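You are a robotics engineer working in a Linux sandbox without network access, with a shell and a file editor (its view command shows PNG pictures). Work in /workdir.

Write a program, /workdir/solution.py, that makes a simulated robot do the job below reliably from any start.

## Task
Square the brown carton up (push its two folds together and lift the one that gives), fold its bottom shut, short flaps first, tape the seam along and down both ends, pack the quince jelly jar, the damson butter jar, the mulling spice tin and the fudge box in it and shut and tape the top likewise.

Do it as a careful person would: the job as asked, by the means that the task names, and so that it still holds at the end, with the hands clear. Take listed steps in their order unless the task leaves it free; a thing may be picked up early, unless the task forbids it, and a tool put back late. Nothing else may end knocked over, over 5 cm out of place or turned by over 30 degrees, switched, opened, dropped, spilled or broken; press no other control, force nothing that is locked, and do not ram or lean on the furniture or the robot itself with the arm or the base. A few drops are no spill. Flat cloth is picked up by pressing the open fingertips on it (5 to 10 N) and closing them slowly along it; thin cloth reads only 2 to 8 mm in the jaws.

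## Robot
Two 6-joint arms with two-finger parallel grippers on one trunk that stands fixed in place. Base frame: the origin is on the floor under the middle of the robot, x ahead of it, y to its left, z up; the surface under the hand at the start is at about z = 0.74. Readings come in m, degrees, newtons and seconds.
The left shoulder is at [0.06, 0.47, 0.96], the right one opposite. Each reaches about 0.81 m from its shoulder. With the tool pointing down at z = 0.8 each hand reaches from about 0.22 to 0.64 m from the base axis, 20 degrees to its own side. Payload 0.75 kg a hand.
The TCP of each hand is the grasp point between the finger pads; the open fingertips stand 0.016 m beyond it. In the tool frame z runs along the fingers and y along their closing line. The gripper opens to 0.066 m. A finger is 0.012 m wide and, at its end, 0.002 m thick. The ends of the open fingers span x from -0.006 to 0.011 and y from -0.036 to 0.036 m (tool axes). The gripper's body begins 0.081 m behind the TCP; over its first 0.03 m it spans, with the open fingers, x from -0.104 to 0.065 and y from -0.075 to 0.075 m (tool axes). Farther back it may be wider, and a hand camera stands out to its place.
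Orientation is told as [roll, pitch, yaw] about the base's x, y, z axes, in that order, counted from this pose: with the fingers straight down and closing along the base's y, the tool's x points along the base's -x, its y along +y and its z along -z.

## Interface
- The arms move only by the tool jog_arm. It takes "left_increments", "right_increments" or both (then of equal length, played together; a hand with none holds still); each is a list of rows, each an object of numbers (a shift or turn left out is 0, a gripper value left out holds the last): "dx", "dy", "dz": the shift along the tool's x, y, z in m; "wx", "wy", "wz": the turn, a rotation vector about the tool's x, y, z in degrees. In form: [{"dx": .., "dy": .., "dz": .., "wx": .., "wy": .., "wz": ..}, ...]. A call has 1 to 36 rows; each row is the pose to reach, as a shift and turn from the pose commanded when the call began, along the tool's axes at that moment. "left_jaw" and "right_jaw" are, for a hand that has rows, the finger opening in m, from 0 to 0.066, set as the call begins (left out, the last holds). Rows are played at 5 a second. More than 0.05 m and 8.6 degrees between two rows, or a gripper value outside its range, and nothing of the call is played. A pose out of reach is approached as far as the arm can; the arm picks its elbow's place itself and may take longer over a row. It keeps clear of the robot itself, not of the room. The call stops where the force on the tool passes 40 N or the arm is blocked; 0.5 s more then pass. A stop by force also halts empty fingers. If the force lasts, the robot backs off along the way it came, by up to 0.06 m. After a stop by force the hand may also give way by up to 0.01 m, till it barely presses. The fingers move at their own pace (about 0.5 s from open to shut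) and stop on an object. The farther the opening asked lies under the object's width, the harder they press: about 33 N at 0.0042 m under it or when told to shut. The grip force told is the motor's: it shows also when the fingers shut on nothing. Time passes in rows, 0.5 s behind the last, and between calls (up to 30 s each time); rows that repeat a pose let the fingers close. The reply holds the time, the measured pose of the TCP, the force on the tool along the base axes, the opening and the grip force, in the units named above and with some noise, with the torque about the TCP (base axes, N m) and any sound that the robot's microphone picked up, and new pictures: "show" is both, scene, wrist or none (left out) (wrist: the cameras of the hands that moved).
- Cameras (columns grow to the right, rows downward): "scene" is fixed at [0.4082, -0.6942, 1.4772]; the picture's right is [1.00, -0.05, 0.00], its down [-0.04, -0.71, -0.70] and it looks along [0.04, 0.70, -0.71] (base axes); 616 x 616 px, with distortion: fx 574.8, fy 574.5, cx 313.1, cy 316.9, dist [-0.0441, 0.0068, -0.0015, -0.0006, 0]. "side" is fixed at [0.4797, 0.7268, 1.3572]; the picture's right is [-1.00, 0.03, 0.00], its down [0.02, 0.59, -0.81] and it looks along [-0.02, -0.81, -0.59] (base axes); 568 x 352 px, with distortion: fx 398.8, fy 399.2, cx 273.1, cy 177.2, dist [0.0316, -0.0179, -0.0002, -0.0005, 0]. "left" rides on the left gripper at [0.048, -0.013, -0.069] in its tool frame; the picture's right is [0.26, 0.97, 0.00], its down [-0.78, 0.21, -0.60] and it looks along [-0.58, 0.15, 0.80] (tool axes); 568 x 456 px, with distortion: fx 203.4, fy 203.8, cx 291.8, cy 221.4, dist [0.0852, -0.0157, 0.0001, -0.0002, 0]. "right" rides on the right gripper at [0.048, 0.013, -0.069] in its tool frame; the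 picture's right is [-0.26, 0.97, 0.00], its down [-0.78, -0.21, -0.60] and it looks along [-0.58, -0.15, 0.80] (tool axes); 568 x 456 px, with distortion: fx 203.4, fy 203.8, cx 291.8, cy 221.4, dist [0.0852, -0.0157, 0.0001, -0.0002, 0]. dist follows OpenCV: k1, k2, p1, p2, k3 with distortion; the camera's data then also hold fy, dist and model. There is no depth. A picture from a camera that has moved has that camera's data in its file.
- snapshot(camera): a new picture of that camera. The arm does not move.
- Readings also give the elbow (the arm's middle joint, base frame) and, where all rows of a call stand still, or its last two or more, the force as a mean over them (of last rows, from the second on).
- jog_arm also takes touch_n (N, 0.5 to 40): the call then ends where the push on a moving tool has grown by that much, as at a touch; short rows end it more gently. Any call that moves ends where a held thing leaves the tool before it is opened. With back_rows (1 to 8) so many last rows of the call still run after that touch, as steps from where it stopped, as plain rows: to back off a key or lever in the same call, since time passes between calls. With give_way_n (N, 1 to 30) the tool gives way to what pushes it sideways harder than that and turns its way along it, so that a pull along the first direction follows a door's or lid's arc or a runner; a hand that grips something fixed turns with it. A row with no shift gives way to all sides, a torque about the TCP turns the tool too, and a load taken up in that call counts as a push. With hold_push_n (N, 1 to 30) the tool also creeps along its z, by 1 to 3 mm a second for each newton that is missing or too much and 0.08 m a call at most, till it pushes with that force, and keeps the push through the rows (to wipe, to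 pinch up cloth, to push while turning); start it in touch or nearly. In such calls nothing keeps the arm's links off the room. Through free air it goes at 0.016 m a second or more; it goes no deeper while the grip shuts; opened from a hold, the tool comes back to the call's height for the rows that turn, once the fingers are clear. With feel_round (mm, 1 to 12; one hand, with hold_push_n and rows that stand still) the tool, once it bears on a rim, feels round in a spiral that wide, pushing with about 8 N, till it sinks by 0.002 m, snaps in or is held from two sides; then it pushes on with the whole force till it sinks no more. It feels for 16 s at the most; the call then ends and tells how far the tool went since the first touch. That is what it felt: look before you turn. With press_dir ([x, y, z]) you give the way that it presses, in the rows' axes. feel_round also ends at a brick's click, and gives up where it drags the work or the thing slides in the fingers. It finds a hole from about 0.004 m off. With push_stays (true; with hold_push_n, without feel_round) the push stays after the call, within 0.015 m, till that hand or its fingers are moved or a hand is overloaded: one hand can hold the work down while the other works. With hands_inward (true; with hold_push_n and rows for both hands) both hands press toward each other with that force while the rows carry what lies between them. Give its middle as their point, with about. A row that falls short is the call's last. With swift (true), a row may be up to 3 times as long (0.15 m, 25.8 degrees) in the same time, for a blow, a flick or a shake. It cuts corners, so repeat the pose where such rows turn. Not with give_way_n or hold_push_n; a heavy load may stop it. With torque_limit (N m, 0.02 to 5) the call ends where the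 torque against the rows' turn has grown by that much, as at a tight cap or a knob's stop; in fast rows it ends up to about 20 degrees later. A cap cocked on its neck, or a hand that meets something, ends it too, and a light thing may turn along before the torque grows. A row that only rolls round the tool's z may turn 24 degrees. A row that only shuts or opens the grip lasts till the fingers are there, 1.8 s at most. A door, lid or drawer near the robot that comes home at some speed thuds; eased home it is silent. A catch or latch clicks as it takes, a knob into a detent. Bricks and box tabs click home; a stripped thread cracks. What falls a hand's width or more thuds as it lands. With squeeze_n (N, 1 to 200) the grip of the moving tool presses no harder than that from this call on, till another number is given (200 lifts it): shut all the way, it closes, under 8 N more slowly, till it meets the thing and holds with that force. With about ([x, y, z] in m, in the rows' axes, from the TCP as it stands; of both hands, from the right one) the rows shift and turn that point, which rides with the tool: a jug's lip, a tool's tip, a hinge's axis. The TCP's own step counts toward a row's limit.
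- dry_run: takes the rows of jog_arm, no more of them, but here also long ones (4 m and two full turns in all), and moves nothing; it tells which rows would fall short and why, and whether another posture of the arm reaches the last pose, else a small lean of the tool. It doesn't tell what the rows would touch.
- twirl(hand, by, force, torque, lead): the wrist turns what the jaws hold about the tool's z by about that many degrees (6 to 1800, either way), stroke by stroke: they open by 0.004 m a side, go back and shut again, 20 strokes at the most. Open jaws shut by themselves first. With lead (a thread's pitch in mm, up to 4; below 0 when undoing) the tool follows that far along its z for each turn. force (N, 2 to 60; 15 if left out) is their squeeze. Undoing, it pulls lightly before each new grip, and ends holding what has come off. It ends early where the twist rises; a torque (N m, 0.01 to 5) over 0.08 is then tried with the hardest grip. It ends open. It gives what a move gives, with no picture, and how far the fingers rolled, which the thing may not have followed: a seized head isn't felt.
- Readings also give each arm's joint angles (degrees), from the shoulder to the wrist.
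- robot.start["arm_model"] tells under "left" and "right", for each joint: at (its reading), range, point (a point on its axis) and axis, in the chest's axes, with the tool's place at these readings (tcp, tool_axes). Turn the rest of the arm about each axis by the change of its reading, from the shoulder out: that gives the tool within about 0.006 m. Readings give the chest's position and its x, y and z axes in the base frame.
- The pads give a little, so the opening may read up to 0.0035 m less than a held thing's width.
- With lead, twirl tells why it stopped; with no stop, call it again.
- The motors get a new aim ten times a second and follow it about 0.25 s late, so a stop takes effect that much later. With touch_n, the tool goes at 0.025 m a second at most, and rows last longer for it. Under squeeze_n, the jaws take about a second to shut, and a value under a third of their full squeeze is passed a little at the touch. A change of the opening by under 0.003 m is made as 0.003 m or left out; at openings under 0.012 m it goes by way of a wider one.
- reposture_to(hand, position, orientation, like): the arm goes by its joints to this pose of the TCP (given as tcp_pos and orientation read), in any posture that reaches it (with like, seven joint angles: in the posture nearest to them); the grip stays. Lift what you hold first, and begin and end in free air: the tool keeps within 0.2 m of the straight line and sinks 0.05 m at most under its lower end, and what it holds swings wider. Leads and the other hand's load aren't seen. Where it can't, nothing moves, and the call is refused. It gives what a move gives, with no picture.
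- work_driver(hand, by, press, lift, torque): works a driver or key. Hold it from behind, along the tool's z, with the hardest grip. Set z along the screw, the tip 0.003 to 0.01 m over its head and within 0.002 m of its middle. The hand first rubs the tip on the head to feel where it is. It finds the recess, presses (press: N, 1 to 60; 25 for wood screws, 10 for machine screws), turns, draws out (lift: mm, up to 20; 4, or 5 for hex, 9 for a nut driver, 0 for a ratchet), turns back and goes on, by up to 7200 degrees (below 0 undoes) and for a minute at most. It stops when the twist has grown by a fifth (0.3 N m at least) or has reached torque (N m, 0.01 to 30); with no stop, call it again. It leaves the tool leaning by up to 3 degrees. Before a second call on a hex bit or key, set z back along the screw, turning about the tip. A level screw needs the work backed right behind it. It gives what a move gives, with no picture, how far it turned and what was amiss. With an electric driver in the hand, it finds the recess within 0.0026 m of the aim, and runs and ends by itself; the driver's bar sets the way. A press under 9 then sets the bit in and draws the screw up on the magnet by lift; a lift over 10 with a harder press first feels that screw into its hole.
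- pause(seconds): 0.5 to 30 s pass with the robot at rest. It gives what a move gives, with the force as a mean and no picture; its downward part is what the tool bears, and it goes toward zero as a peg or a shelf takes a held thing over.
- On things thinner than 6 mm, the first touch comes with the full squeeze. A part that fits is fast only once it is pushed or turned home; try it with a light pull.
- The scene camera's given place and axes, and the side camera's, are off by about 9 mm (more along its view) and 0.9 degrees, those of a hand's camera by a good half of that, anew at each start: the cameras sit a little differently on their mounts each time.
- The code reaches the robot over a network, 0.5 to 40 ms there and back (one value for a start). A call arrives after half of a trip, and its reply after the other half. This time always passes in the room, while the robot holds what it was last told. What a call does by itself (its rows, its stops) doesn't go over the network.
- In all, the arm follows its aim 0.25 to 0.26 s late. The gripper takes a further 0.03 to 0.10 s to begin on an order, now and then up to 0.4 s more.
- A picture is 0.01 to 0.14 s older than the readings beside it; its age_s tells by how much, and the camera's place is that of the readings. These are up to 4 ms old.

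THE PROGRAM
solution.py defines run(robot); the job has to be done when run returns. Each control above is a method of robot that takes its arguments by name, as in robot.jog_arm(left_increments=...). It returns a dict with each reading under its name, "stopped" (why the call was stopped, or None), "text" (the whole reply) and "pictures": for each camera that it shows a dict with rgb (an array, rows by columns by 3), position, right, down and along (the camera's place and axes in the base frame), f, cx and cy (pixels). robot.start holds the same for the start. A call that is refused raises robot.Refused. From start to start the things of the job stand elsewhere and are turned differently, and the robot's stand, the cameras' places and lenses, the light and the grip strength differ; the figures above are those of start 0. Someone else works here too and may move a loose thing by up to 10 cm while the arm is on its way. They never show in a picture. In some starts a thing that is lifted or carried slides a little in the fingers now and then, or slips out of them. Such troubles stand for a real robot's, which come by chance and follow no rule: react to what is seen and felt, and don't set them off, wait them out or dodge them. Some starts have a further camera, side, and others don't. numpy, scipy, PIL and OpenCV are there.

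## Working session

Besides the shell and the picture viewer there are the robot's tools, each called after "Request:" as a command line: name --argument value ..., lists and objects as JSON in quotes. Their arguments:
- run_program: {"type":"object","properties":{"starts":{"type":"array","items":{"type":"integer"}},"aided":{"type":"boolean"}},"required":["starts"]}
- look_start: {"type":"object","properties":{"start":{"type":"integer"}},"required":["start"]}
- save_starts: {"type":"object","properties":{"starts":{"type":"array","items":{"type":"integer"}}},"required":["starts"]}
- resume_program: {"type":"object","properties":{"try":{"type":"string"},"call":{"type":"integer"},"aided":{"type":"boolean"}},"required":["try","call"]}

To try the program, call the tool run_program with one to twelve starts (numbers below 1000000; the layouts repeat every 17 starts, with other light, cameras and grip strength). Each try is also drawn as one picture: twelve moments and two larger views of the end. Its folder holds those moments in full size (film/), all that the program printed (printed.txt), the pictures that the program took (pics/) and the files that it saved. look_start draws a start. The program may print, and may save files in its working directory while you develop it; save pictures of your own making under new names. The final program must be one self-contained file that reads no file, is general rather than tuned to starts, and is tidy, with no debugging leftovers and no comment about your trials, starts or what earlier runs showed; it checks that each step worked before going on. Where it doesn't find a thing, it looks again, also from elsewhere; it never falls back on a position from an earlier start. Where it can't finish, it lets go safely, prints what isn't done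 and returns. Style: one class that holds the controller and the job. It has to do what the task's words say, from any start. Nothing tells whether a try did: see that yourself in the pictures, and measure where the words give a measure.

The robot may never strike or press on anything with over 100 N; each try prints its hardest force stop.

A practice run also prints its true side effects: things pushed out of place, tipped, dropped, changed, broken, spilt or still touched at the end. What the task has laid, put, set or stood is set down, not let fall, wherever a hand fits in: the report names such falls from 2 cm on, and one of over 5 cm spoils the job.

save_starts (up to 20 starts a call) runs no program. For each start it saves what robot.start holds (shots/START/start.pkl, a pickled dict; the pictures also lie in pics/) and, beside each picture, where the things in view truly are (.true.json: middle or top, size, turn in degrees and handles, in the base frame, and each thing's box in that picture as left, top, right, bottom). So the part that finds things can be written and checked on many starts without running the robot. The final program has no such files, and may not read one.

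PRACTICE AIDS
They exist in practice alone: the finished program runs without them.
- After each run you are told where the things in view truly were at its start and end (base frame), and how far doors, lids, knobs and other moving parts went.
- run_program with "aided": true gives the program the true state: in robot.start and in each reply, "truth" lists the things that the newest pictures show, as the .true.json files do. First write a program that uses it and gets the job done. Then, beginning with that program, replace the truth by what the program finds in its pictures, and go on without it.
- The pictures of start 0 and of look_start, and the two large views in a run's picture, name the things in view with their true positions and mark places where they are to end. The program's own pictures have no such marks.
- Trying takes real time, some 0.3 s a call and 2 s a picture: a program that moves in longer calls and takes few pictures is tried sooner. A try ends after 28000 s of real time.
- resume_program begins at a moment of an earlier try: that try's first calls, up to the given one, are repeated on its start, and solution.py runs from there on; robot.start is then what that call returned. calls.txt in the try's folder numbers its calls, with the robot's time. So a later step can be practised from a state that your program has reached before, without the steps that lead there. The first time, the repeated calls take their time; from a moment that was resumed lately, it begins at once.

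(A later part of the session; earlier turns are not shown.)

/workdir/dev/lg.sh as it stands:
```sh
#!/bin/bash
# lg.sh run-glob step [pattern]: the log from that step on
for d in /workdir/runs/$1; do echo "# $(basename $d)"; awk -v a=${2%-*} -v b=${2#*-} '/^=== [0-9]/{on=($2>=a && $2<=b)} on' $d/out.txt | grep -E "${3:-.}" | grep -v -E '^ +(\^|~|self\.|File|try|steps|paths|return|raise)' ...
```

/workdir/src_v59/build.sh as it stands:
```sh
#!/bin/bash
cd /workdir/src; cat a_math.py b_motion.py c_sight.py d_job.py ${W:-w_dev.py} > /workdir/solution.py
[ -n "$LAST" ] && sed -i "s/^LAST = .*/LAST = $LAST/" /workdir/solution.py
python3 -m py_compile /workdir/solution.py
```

```bash
cd /workdir/dev; W=170 ./lg.sh 080_start431 9-12 | grep -v "shift_sideways\|see#" | sed -E 's/\([0-9]+,-?[0-9]+,[0-9]+\) A-?[0-9]+ t[0-9]+ sk-?[0-9]+ [FLNR0-9 -]*//' | head -100
```

```text
# 080_start431
=== 9 pack the fudge box call=246 W=0
 grasp fudge box -90 0.0 room 17
[247] hover:1721|l e=[3 -2 3] F=[9 -8 0] w=66
 refine#0 fud[259 287]ERR[-3 2]0 1.84
 grasp fudge box -85 0.0 room 15
[251] hover:1721|l e=[2 0 2] F=[4 0 1] w=66
[252] pick:1729|l e=[0 -1 2] F=[2 0 7] w=66
 refine#1 fud[259 287]ERR[-3 2]0 1.72
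[254] pick:1729|l e=[0 -1 1] F=[2 -3 6] w=66
 refine#2 fud[271 275]ERR[-14 9]-8 0.47
 RETRY the fudge box is no longer under the hand
[256] back_off:1009|l e=[0 0 -1] F=[3 0 4] w=66
[257] back_off:1011|l e=[-1 0 -4] F=[0 0 -9] w=66
[258] look_over_goods:1783|l e=[0 -1 -1] F=[0 11 -7] w=66
[260] look_over_goods:1783|l e=[1 -1 1] F=[4 -10 5] w=66
 goods#5 fud[281 268]ERR[-4 2]-5 1.64 spi[347 290]ERR[-5 3] 1.35 qui[351 190]ERR[-3 3] 1.18 dam[261 188]ERR[-3 3] 1.16
 grasp fudge box -90 0.028 room 7
[264] hover:1721|l e=[0 -1 0] F=[0 -2 7] w=66
 refine#6 fud[283 267]ERR[-2 1]0 1.63
 grasp fudge box -86 0.028 room 2
[268] hover:1721|l e=[-1 1 -2] F=[-7 4 2] w=66
[269] pick:1729|l e=[-1 -1 0] F=[2 -2 6] w=66
 refine#7 fud[282 267]ERR[-3 1]0 1.33
[271] pick:1729|l e=[2 0 0] F=[3 -2 6] w=66
 refine#8 fud[282 268]ERR[-3 2]0 1.30
[273] pick:1731|l e=[2 -2 1] F=[1 -3 6] w=66
[274] pick:1732|l e=[2 -2 1] F=[3 -3 5] w=66
[275] pick:1732|l e=[1 -1 1] F=[2 -4 6] w=66
[276] pick:1732|l e=[2 -1 0] F=[3 -3 7] w=66
[277] pick:1732|l e=[1 -1 0] F=[3 -3 6] w=66
[278] pick:1732|l e=[1 -1 1] F=[2 -1 5] w=66
[279] pick:1732|l e=[1 0 0] F=[0 -1 6] w=66
[280] pick:1734|l e=[1 0 -1] F=[-1 1 8] w=49
[281] pick:1735|l e=[0 2 -5] F=[-1 1 -10] w=49 fud[284 267 926]t0
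[289] place:1747|l e=[-1 1 -2] F=[-11 11 -6] w=49 fud[347 113 955]t10
[294] place:1750|l e=[-2 1 -2] F=[-11 21 -1] w=49 fud[400 -45 823]t22
[295] place:1751|l e=[-2 1 -1] F=[-12 24 1] w=49 fud[400 -43 780]t22
[296] place:1755|l e=[-2 0 1] F=[-6 11 3] w=63
[297] place:1756|l e=[0 -2 -4] F=[1 -3 -7] w=63
 packed#11 fudge box True
[299] place:1759|l e=[0 -4 -2] F=[12 -13 2] w=63
=== 10 pack the spice tin call=303 W=70
 grasp spice tin -32 0.0 room 20
[304] hover:1721|l e=[0 -4 -1] F=[11 -8 1] w=66
 refine#13 spi[351 291]ERR[-1 4] 1.68
 grasp spice tin -32 0.0 room 20
[308] hover:1721|l e=[1 -1 -1] F=[9 -7 -1] w=66
[309] pick:1729|l e=[-1 0 1] F=[3 0 7] w=66
 refine#14 spi[349 290]ERR[-3 3] 1.73
[311] pick:1729|l e=[0 0 2] F=[3 0 5] w=66
 refine#15 spi[348 289]ERR[-4 2] 1.75
[313] pick:1731|l e=[0 -2 1] F=[4 -1 7] w=66
[314] pick:1732|l e=[0 -1 2] F=[2 -2 6] w=66
[315] pick:1732|l e=[0 -2 1] F=[2 -2 6] w=66
[316] pick:1732|l e=[0 -2 1] F=[2 -2 6] w=66
[317] pick:1732|l e=[0 -2 1] F=[3 -2 6] w=66
[318] pick:1732|l e=[0 -2 0] F=[3 -3 6] w=66
[319] pick:1732|l e=[-1 -1 0] F=[1 -1 6] w=66
[320] pick:1734|l e=[-1 -1 -1] F=[-1 0 7] w=50
[321] pick:1735|l e=[-1 -2 -3] F=[0 -1 -10] w=50 spi[350 284 921]t1
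[322] place:1747|l e=[-1 2 -2] F=[-11 10 -6] w=50 spi[347 83 956]t10
[327] place:1750|l e=[-1 2 0] F=[-14 24 -2] w=50 spi[339 -90 823]t3
[328] place:1751|l e=[0 1 1] F=[-13 26 0] w=50 spi[340 -90 777]t1
[329] place:1755|l e=[0 0 0] F=[-8 15 2] w=64
[330] place:1756|l e=[-2 -1 -1] F=[11 -17 0] w=64
 packed#17 spice tin True
[332] place:1759|l e=[0 -1 -3] F=[11 -12 1] w=64
=== 11 pack the quince jar call=336 W=106
 grasp quince jar -44 0.0 room 20
[337] hover:1721|l e=[1 -1 -2] F=[12 -9 0] w=64
 refine#19 qui[353 191]ERR[-1 4] 1.79
 grasp quince jar -44 0.0 room 20
[341] hover:1721|l e=[0 -1 -1] F=[9 -9 -3] w=64
[342] pick:1729|l e=[1 -1 2] F=[2 -3 6] w=64
 refine#20 qui[351 189]ERR[-3 2] 1.68
[344] pick:1729|l e=[3 -1 1] F=[3 -2 5] w=64
 refine#21 qui[350 190]ERR[-4 3] 1.58
[346] pick:1731|l e=[1 -1 0] F=[3 -2 5] w=64
[347] pick:1732|l e=[1 -1 0] F=[1 -1 5] w=64
[348] pick:1732|l e=[1 -2 1] F=[4 -3 6] w=64
[349] pick:1732|l e=[1 -1 1] F=[3 -3 7] w=64
[350] pick:1732|l e=[1 -2 0] F=[3 -2 5] w=64
[351] pick:1732|l e=[1 -2 0] F=[3 -3 5] w=64
[352] pick:1732|l e=[1 -2 1] F=[3 -2 6] w=64
[353] pick:1734|l e=[1 -2 0] F=[0 2 5] w=45
[354] pick:1735|l e=[-1 1 -5] F=[0 1 -10] w=45 qui[351 189 907]t2
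[355] place:1747|l e=[0 0 -2] F=[-11 14 -8] w=45 qui[347 81 967]t10
[360] place:1750|l e=[0 1 -2] F=[-2 6 1] w=45 qui[341 -24 832]t4
[361] place:1751|l e=[-2 0 -2] F=[-12 21 0] w=45
[362] place:1755|l e=[-1 -1 -1] F=[-11 19 1] w=63
[363] place:1756|l e=[0 1 -2] F=[12 -20 3] w=63
 packed#23 quince jar True
[365] place:1759|l e=[-2 -2 0] F=[13 -14 4] w=63
=== 12 pack the damson jar call=369 W=143
 grasp damson jar -54 0.0 room 20
[370] hover:1721|l e=[0 0 1] F=[9 -9 1] w=66
 refine#25 dam[261 189]ERR[-3 4] 1.84
 grasp damson jar -54 0.0 room 20
[374] hover:1721|l e=[0 0 0] F=[8 -10 2] w=66
```

```bash
cd /workdir/src; ls -la; cat build.sh; wc -l *.py
```

```text
total 188
drwxr-xr-x  2 agent agent  4096 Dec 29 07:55 .
drwxr-xr-x 14 agent agent  4096 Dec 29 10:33 ..
-rw-r--r--  1 agent agent 14696 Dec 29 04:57 a_eyes.py
-rw-r--r--  1 agent agent  7321 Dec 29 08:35 a_math.py
-rw-r--r--  1 agent agent 10319 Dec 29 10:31 b_motion.py
-rw-r--r--  1 agent agent   241 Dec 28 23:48 build.sh
-rw-r--r--  1 agent agent 19865 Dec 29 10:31 c_sight.py
-rw-r--r--  1 agent agent 48066 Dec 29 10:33 d_job.py
-rw-r--r--  1 agent agent   262 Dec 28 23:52 ed.py
-rw-r--r--  1 agent agent  8313 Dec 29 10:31 fake2.py
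-rw-r--r--  1 agent agent   384 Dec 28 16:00 guns.json
-rw-r--r--  1 agent agent   829 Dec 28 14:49 t1.py
-rw-r--r--  1 agent agent   899 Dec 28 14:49 t2.py
-rw-r--r--  1 agent agent  1510 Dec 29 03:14 unused.py
-rw-r--r--  1 agent agent 12351 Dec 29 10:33 w_dev.py
-rw-r--r--  1 agent agent  2109 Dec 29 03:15 wrap.py
-rw-r--r--  1 agent agent  1516 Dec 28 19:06 x_flip.py
-rw-r--r--  1 agent agent  2192 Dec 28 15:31 x_pop.py
-rw-r--r--  1 agent agent   856 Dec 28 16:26 x_sh.py
-rw-r--r--  1 agent agent  3058 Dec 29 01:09 x_tape.py
-rw-r--r--  1 agent agent   482 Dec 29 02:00 z_final.py
#!/bin/bash
cd /workdir/src; cat a_math.py a_eyes.py b_motion.py c_sight.py d_job.py ${W:-w_dev.py} > /workdir/solution.py
[ -n "$LAST" ] && sed -i "s/^LAST = .*/LAST = $LAST/" /workdir/solution.py
python3 -m py_compile /workdir/solution.py
   262 a_eyes.py
   169 a_math.py
   193 b_motion.py
   335 c_sight.py
   893 d_job.py
     4 ed.py
   130 fake2.py
    14 t1.py
    11 t2.py
    24 unused.py
   236 w_dev.py
    31 wrap.py
    26 x_flip.py
    36 x_pop.py
    19 x_sh.py
    58 x_tape.py
    16 z_final.py
  2457 total
```

```bash
cd /workdir/dev; W=200 ./lg.sh "079_start432" 5 | head -120
```

```text
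# 079_start432
=== 5 tape the seam call=146 W=351
[147] stroke:1460(402,-128,866) A-21 t90 sk0 F90 L90 N90 R89 |r e=[2 -1 -3] F=[-16 -9 -15] w=22 roller[148 4 40]/[-4 -5 3] l14 k-2
 seat#18 [-1. 0. -2. 0. -0. 0.] roller[147 5 40]/[-4 0 1] l14 k-1
[149] tape_far_wall:1486(402,-128,866) A-21 t90 sk0 F90 L90 N90 R89 |r e=[2 -1 -3] F=[-19 -9 -16] w=22 roller[147 4 42]/[-3 2 0] l14 k1
[150] tape_far_wall:1488(402,-128,866) A-21 t90 sk0 F90 L90 N90 R89 |r e=[-1 1 7] F=[4 2 3] w=22 roller[146 8 -48]/[-3 1 1] l15 k1
[151] tape_far_wall:1489(402,-128,866) A-21 t90 sk0 F90 L90 N90 R89 |r e=[4 -3 -3] F=[-15 -7 -10] w=22 roller[131 2 -58]/[-6 2 1] l11 k1
[152] tape_far_wall:1491(402,-127,866) A-21 t90 sk0 F90 L90 N90 R89 |r e=[10 -9 0] F=[-10 -8 -8] w=23 roller[128 -1 -58]/[-19 1 2] l11 k1
[153] tape_far_wall:1491(402,-127,866) A-21 t90 sk0 F90 L90 N90 R89 |r e=[9 -10 2] F=[5 -2 -13] w=23 HEARD rip roller[130 -2 -46]/[-21 1 3] l12 k0
[154] tape_far_wall:1491(402,-127,866) A-21 t90 sk0 F90 L90 N90 R89 |r e=[9 -9 2] F=[24 6 1] w=23 HEARD rip roller[131 -1 -34]/[-22 2 1] l14 k1
[155] tape_far_wall:1491(402,-127,866) A-21 t90 sk0 F90 L90 N90 R89 |r e=[9 -9 2] F=[24 6 0] w=23 roller[129 -1 -24]/[-20 1 1] l16 k1
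[156] tape_far_wall:1491(402,-127,866) A-21 t90 sk0 F90 L90 N90 R89 |r e=[9 -9 1] F=[19 5 -4] w=23 HEARD rip roller[131 -1 -14]/[-22 1 1] l19 k0
[157] tape_far_wall:1493(402,-127,866) A-21 t90 sk0 F90 L90 N90 R89 |r e=[9 -9 2] F=[21 6 1] w=23 roller[129 0 -3]/[-21 1 0] l20 k0
[158] tape_seam:1501(402,-127,866) A-21 t90 sk0 F90 L90 N90 R90 |r e=[1 -4 20] F=[13 5 11] w=22 HEARD rip,rip roller[66 -3 15]/[-6 9 1] l13 k-1
 seat#19 [-1. 0. -2. 0. 2. 0.] roller[66 -3 15]/[-6 0 1] l13 k-1
[160] hold_beside_seam:1520(402,-127,866) A-21 t90 sk0 F90 L90 N90 R90 |l e=[-1 0 -2] F=[1 -2 -6] w=66 roller[66 -3 15]/[-6 0 1] l13 k-1
[161] hold_beside_seam:1521(402,-127,866) A-21 t90 sk0 F90 L90 N90 R90 |l e=[-1 0 1] F=[2 -3 4] w=66 roller[66 -3 15]/[-7 0 1] l13 k-1
[162] hold_beside_seam:1523(402,-127,866) A-21 t90 sk0 F90 L90 N90 R90 |l e=[5 -8 40] F=[9 -10 21] w=40 roller[64 -3 15]/[-6 0 1] l13 k0
[163] tape_seam:1507(402,-127,866) A-21 t90 sk0 F90 L90 N90 R90 |r e=[3 -4 26] F=[7 8 12] w=22 HEARD rip,rip roller[-81 17 15]/[-8 1 2] l16 k0
[164] tape_seam:1510(402,-127,866) A-21 t90 sk0 F90 L90 N90 R90 |r e=[3 -4 25] F=[7 8 13] w=22 roller[-93 15 15]/[-7 3 2] l17 k1
[165] tape_seam:1510(402,-127,866) A-21 t90 sk0 F90 L90 N90 R90 |r e=[3 -4 25] F=[6 9 13] w=22 roller[-100 16 15]/[-8 3 2] l18 k2
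[166] tape_seam:1510(402,-127,866) A-21 t90 sk0 F90 L90 N90 R90 |r e=[-1 -5 19] F=[2 1 2] w=22 HEARD snap roller[-119 9 8]/[-8 5 2] l15 k0
 RETRY the tape ran off the seam
[167] lift_gun:1471(402,-127,866) A-21 t90 sk0 F90 L90 N90 R90 |r e=[2 0 -2] F=[3 -14 -10] w=22 roller[-152 -3 24]/[-6 3 0] l39 k-1
[168] lift_gun:1472(402,-127,866) A-21 t90 sk0 F90 L90 N90 R90 |r e=[1 1 -3] F=[-7 -3 -15] w=22 roller[-15 -173 76]/[-4 4 1] l16 k-2
 see#20 ag[57 25 0 10] 0.5s [400 -124] A-21 sk0 fl[91 91 91 91] ERR[-2 3 0 0][1 1 1 1]
[173] stroke:1460(402,-127,866) A-21 t90 sk0 F90 L90 N90 R90 |r e=[2 0 -3] F=[-18 -7 -16] w=22 roller[148 -5 42]/[-5 6 1] l15 k-1
 seat#21 [-1. -0. -3. -0. 4. 0.] roller[148 -5 42]/[-6 2 1] l15 k-1
[175] tape_far_wall:1486(402,-127,866) A-21 t90 sk0 F90 L90 N90 R90 |r e=[2 0 -1] F=[-9 -5 -6] w=22 roller[151 5 43]/[-8 3 0] l15 k1
[176] tape_far_wall:1488(402,-127,866) A-21 t90 sk0 F90 L90 N90 R90 |r e=[1 2 -1] F=[2 2 3] w=22 roller[148 6 -57]/[-6 3 1] l15 k0
[177] tape_far_wall:1489(402,-127,866) A-21 t90 sk0 F90 L90 N90 R90 |r e=[3 -3 -2] F=[-13 -7 -10] w=22 roller[130 3 -58]/[-5 2 1] l10 k0
[178] tape_far_wall:1491(402,-127,866) A-21 t90 sk0 F90 L90 N90 R90 |r e=[9 -8 0] F=[-12 -8 -9] w=22 roller[131 2 -59]/[-20 -2 3] l11 k0
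[179] tape_far_wall:1491(402,-127,866) A-21 t90 sk0 F90 L90 N90 R90 |r e=[8 -9 1] F=[7 -2 -12] w=23 HEARD rip roller[130 2 -47]/[-21 -2 3] l13 k1
[180] tape_far_wall:1491(402,-127,866) A-21 t90 sk0 F90 L90 N90 R90 |r e=[9 -9 2] F=[23 5 0] w=23 HEARD rip roller[130 6 -35]/[-21 -5 2] l14 k-1
[181] tape_far_wall:1491(402,-127,866) A-21 t90 sk0 F90 L90 N90 R90 |r e=[8 -9 2] F=[21 5 -2] w=23 roller[131 6 -25]/[-23 -4 1] l17 k0
[182] tape_far_wall:1491(402,-127,866) A-21 t90 sk0 F90 L90 N90 R90 |r e=[8 -9 2] F=[22 5 1] w=23 HEARD rip roller[132 6 -13]/[-23 -4 1] l19 k0
[183] tape_far_wall:1493(402,-127,866) A-21 t90 sk0 F90 L90 N90 R90 |r e=[8 -8 2] F=[21 6 1] w=23 roller[131 9 -2]/[-23 -7 -1] l21 k0
[184] tape_seam:1501(402,-127,866) A-21 t90 sk0 F90 L90 N90 R90 |r e=[1 -3 22] F=[13 6 9] w=22 HEARD rip roller[69 13 16]/[-9 -7 1] l14 k0
 seat#22 [-0. -0. -2. 0. 1. 0.] roller[69 13 16]/[-9 0 1] l14 k0
[186] tape_seam:1507(402,-127,866) A-21 t90 sk0 F90 L90 N90 R90 |r e=[3 -3 26] F=[6 8 13] w=22 HEARD snap,rip,rip,rip roller[-81 4 15]/[-9 2 2] l16 k1
[187] tape_seam:1510(402,-127,866) A-21 t90 sk0 F90 L90 N90 R90 |r e=[4 -4 25] F=[7 7 10] w=22 roller[-92 6 15]/[-9 1 2] l18 k1
[188] tape_seam:1510(402,-127,866) A-21 t90 sk0 F90 L90 N90 R90 |r e=[4 -4 25] F=[6 6 10] w=22 roller[-97 5 15]/[-11 2 2] l18 k0
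[189] tape_seam:1510(402,-127,866) A-21 t90 sk0 F90 L90 N90 R90 |r e=[0 -5 18] F=[1 0 -1] w=22 roller[-116 -1 7]/[-9 1 2] l16 k-1
 RETRY the tape ran off the seam
[190] lift_gun:1471(402,-127,866) A-21 t90 sk0 F90 L90 N90 R90 |r e=[2 -1 -2] F=[2 -14 -10] w=22 roller[-150 -3 22]/[-8 3 0] l39 k-1
[191] lift_gun:1472(402,-127,866) A-21 t90 sk0 F90 L90 N90 R90 |r e=[1 0 -1] F=[-7 -2 -14] w=22 HEARD snap roller[-14 -171 77]/[-6 1 1] l16 k-1
 see#23 ag[53 13 5 6] 0.4s [399 -124] A-21 sk0 fl[91 91 91 91] ERR[-3 3 0 0][1 1 1 1]
[196] stroke:1460(402,-127,866) A-21 t90 sk0 F90 L90 N90 R90 |r e=[1 -1 -4] F=[-16 -10 -14] w=22 roller[150 -6 39]/[-6 5 1] l15 k0
 seat#24 [0. 1. -2. 0. 2. 0.] roller[150 -6 39]/[-5 2 1] l15 k0
[198] tape_far_wall:1486(402,-127,866) A-21 t90 sk0 F90 L90 N90 R90 |r e=[1 -1 -3] F=[-16 -9 -13] w=22 roller[148 4 41]/[-5 1 1] l14 k0
[199] tape_far_wall:1488(402,-127,866) A-21 t90 sk0 F90 L90 N90 R90 |r e=[1 0 0] F=[2 1 3] w=22 roller[150 5 -56]/[-7 2 1] l15 k1
[200] tape_far_wall:1489(402,-127,866) A-21 t90 sk0 F90 L90 N90 R90 |r e=[3 -2 -3] F=[-15 -7 -9] w=22 roller[131 3 -59]/[-6 1 2] l11 k0
[201] tape_far_wall:1491(402,-127,866) A-21 t90 sk0 F90 L90 N90 R90 |r e=[9 -8 -1] F=[-12 -8 -9] w=23 roller[133 3 -60]/[-23 -3 3] l12 k0
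[202] tape_far_wall:1491(402,-127,866) A-21 t90 sk0 F90 L90 N90 R90 |r e=[8 -9 2] F=[8 -2 -12] w=23 HEARD rip roller[131 2 -46]/[-22 -2 2] l13 k1
[203] tape_far_wall:1491(402,-127,866) A-21 t90 sk0 F90 L90 N90 R90 |r e=[9 -9 2] F=[20 4 -4] w=23 HEARD rip roller[132 7 -36]/[-23 -5 3] l15 k1
[204] tape_far_wall:1491(402,-127,866) A-21 t90 sk0 F90 L90 N90 R90 |r e=[9 -8 3] F=[24 4 0] w=23 roller[130 7 -24]/[-21 -5 1] l17 k1
[205] tape_far_wall:1491(402,-126,866) A-21 t90 sk0 F90 L90 N90 R90 |r e=[8 -9 2] F=[22 5 0] w=23 HEARD rip roller[131 6 -13]/[-23 -5 1] l19 k0
[206] tape_far_wall:1493(402,-126,866) A-21 t90 sk0 F90 L90 N90 R90 |r e=[9 -9 2] F=[22 6 1] w=23 roller[129 6 -3]/[-21 -4 1] l20 k0
[207] tape_seam:1501(402,-126,866) A-21 t90 sk0 F90 L90 N90 R90 |r e=[0 -2 22] F=[13 6 10] w=22 HEARD rip roller[67 15 15]/[-8 -7 2] l14 k0
 seat#25 [0. 0. -1. 1. 1. 1.] roller[67 15 15]/[-8 -2 2] l14 k0
[209] tape_seam:1507(401,-127,866) A-21 t90 sk0 F90 L90 N90 R90 |r e=[3 -3 26] F=[8 9 12] w=22 HEARD rip,rip,rip roller[-83 8 16]/[-7 -2 2] l15 k0
[210] tape_seam:1510(401,-127,866) A-21 t90 sk0 F90 L90 N90 R90 |r e=[3 -3 26] F=[6 9 13] w=22 roller[-94 10 15]/[-7 -2 2] l17 k1
[211] tape_seam:1510(401,-127,866) A-21 t90 sk0 F90 L90 N90 R90 |r e=[4 -3 26] F=[6 5 8] w=22 roller[-102 10 15]/[-7 -2 2] l17 k1
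[212] tape_seam:1510(401,-127,866) A-21 t90 sk0 F90 L90 N90 R90 |r e=[-1 -5 18] F=[1 0 0] w=22 roller[-120 3 8]/[-6 -3 2] l15 k-1
[213] tape_near_wall:1533(401,-127,866) A-21 t90 sk0 F90 L90 N90 R90 |r e=[1 -1 -1] F=[3 -12 -5] w=22 roller[-132 8 1]/[-6 -2 0] l61 k4
 seat#26 [1. 0. -2. 0. 1. 0.] roller[-132 8 1]/[-6 -1 0] l61 k4
[215] tape_near_wall:1537(401,-127,866) A-21 t90 sk0 F90 L90 N90 R90 |r e=[2 0 1] F=[1 2 1] w=22 roller[-128 10 -7]/[-5 -1 0] l65 k5
[216] steer_roller:1557(401,-127,866) A-21 t90 sk0 F90 L90 N90 R90 |r e=[-6 2 4] F=[-11 16 -6] w=22 HEARD rip roller[-122 12 -14]/[-2 -2 5] l62 k4
 seat#27 [2. 0. -3. 0. 1. 1.] roller[-122 11 -14]/[-3 0 2] l62 k5
[218] steer_roller:1557(402,-127,866) A-21 t90 sk0 F90 L90 N90 R90 |r e=[-6 3 1] F=[-6 3 2] w=22 HEARD rip roller[-121 11 -32]/[-3 -1 1] l62 k4
 seat#28 [2. 0. -3. 0. 1. 2.] roller[-121 11 -32]/[-3 0 1] l62 k4
[220] steer_roller:1557(402,-127,866) A-21 t90 sk0 F90 L90 N90 R90 |r e=[-6 3 1] F=[-7 4 2] w=22 HEARD rip roller[-121 12 -46]/[-4 0 1] l62 k5
 seat#29 [2. 0. -3. 0. 1. 1.] roller[-121 12 -46]/[-4 1 1] l62 k5
[222] cut_tape:1565(402,-127,866) A-21 t90 sk0 F90 L90 N90 R90 |r e=[-4 2 2] F=[-4 3 -12] w=22 roller[-122 12 -50]/[0 -2 4] l44 k5
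[223] cut_tape:1565(402,-127,866) A-21 t90 sk0 F90 L90 N90 R90 |r e=[-6 3 3] F=[-5 3 -12] w=22 HEARD snap roller[-125 13 -49]/[0 -3 4] l37 k5
[224] lift_gun:1471(402,-127,866) A-21 t90 sk0 F90 L90 N90 R90 |r e=[1 -1 0] F=[2 -14 -8] w=22 roller[-156 2 -33]/[-1 -2 2] l38 k1
[225] lift_gun:1472(402,-127,866) A-21 t90 sk0 F90 L90 N90 R90 |l e=[0 -1 -2] F=[0 0 -8] w=40 |r e=[1 0 -1] F=[-8 -2 -14] w=22 roller[-22 -168 79]/[2 -1 0] l14 k2
 see#30 ag[54 4 39 7] 0.4s [399 -125] A-21 sk0 fl[90 87 90 87] ERR[-3 2 0 1][0 -3 0 -3]
```

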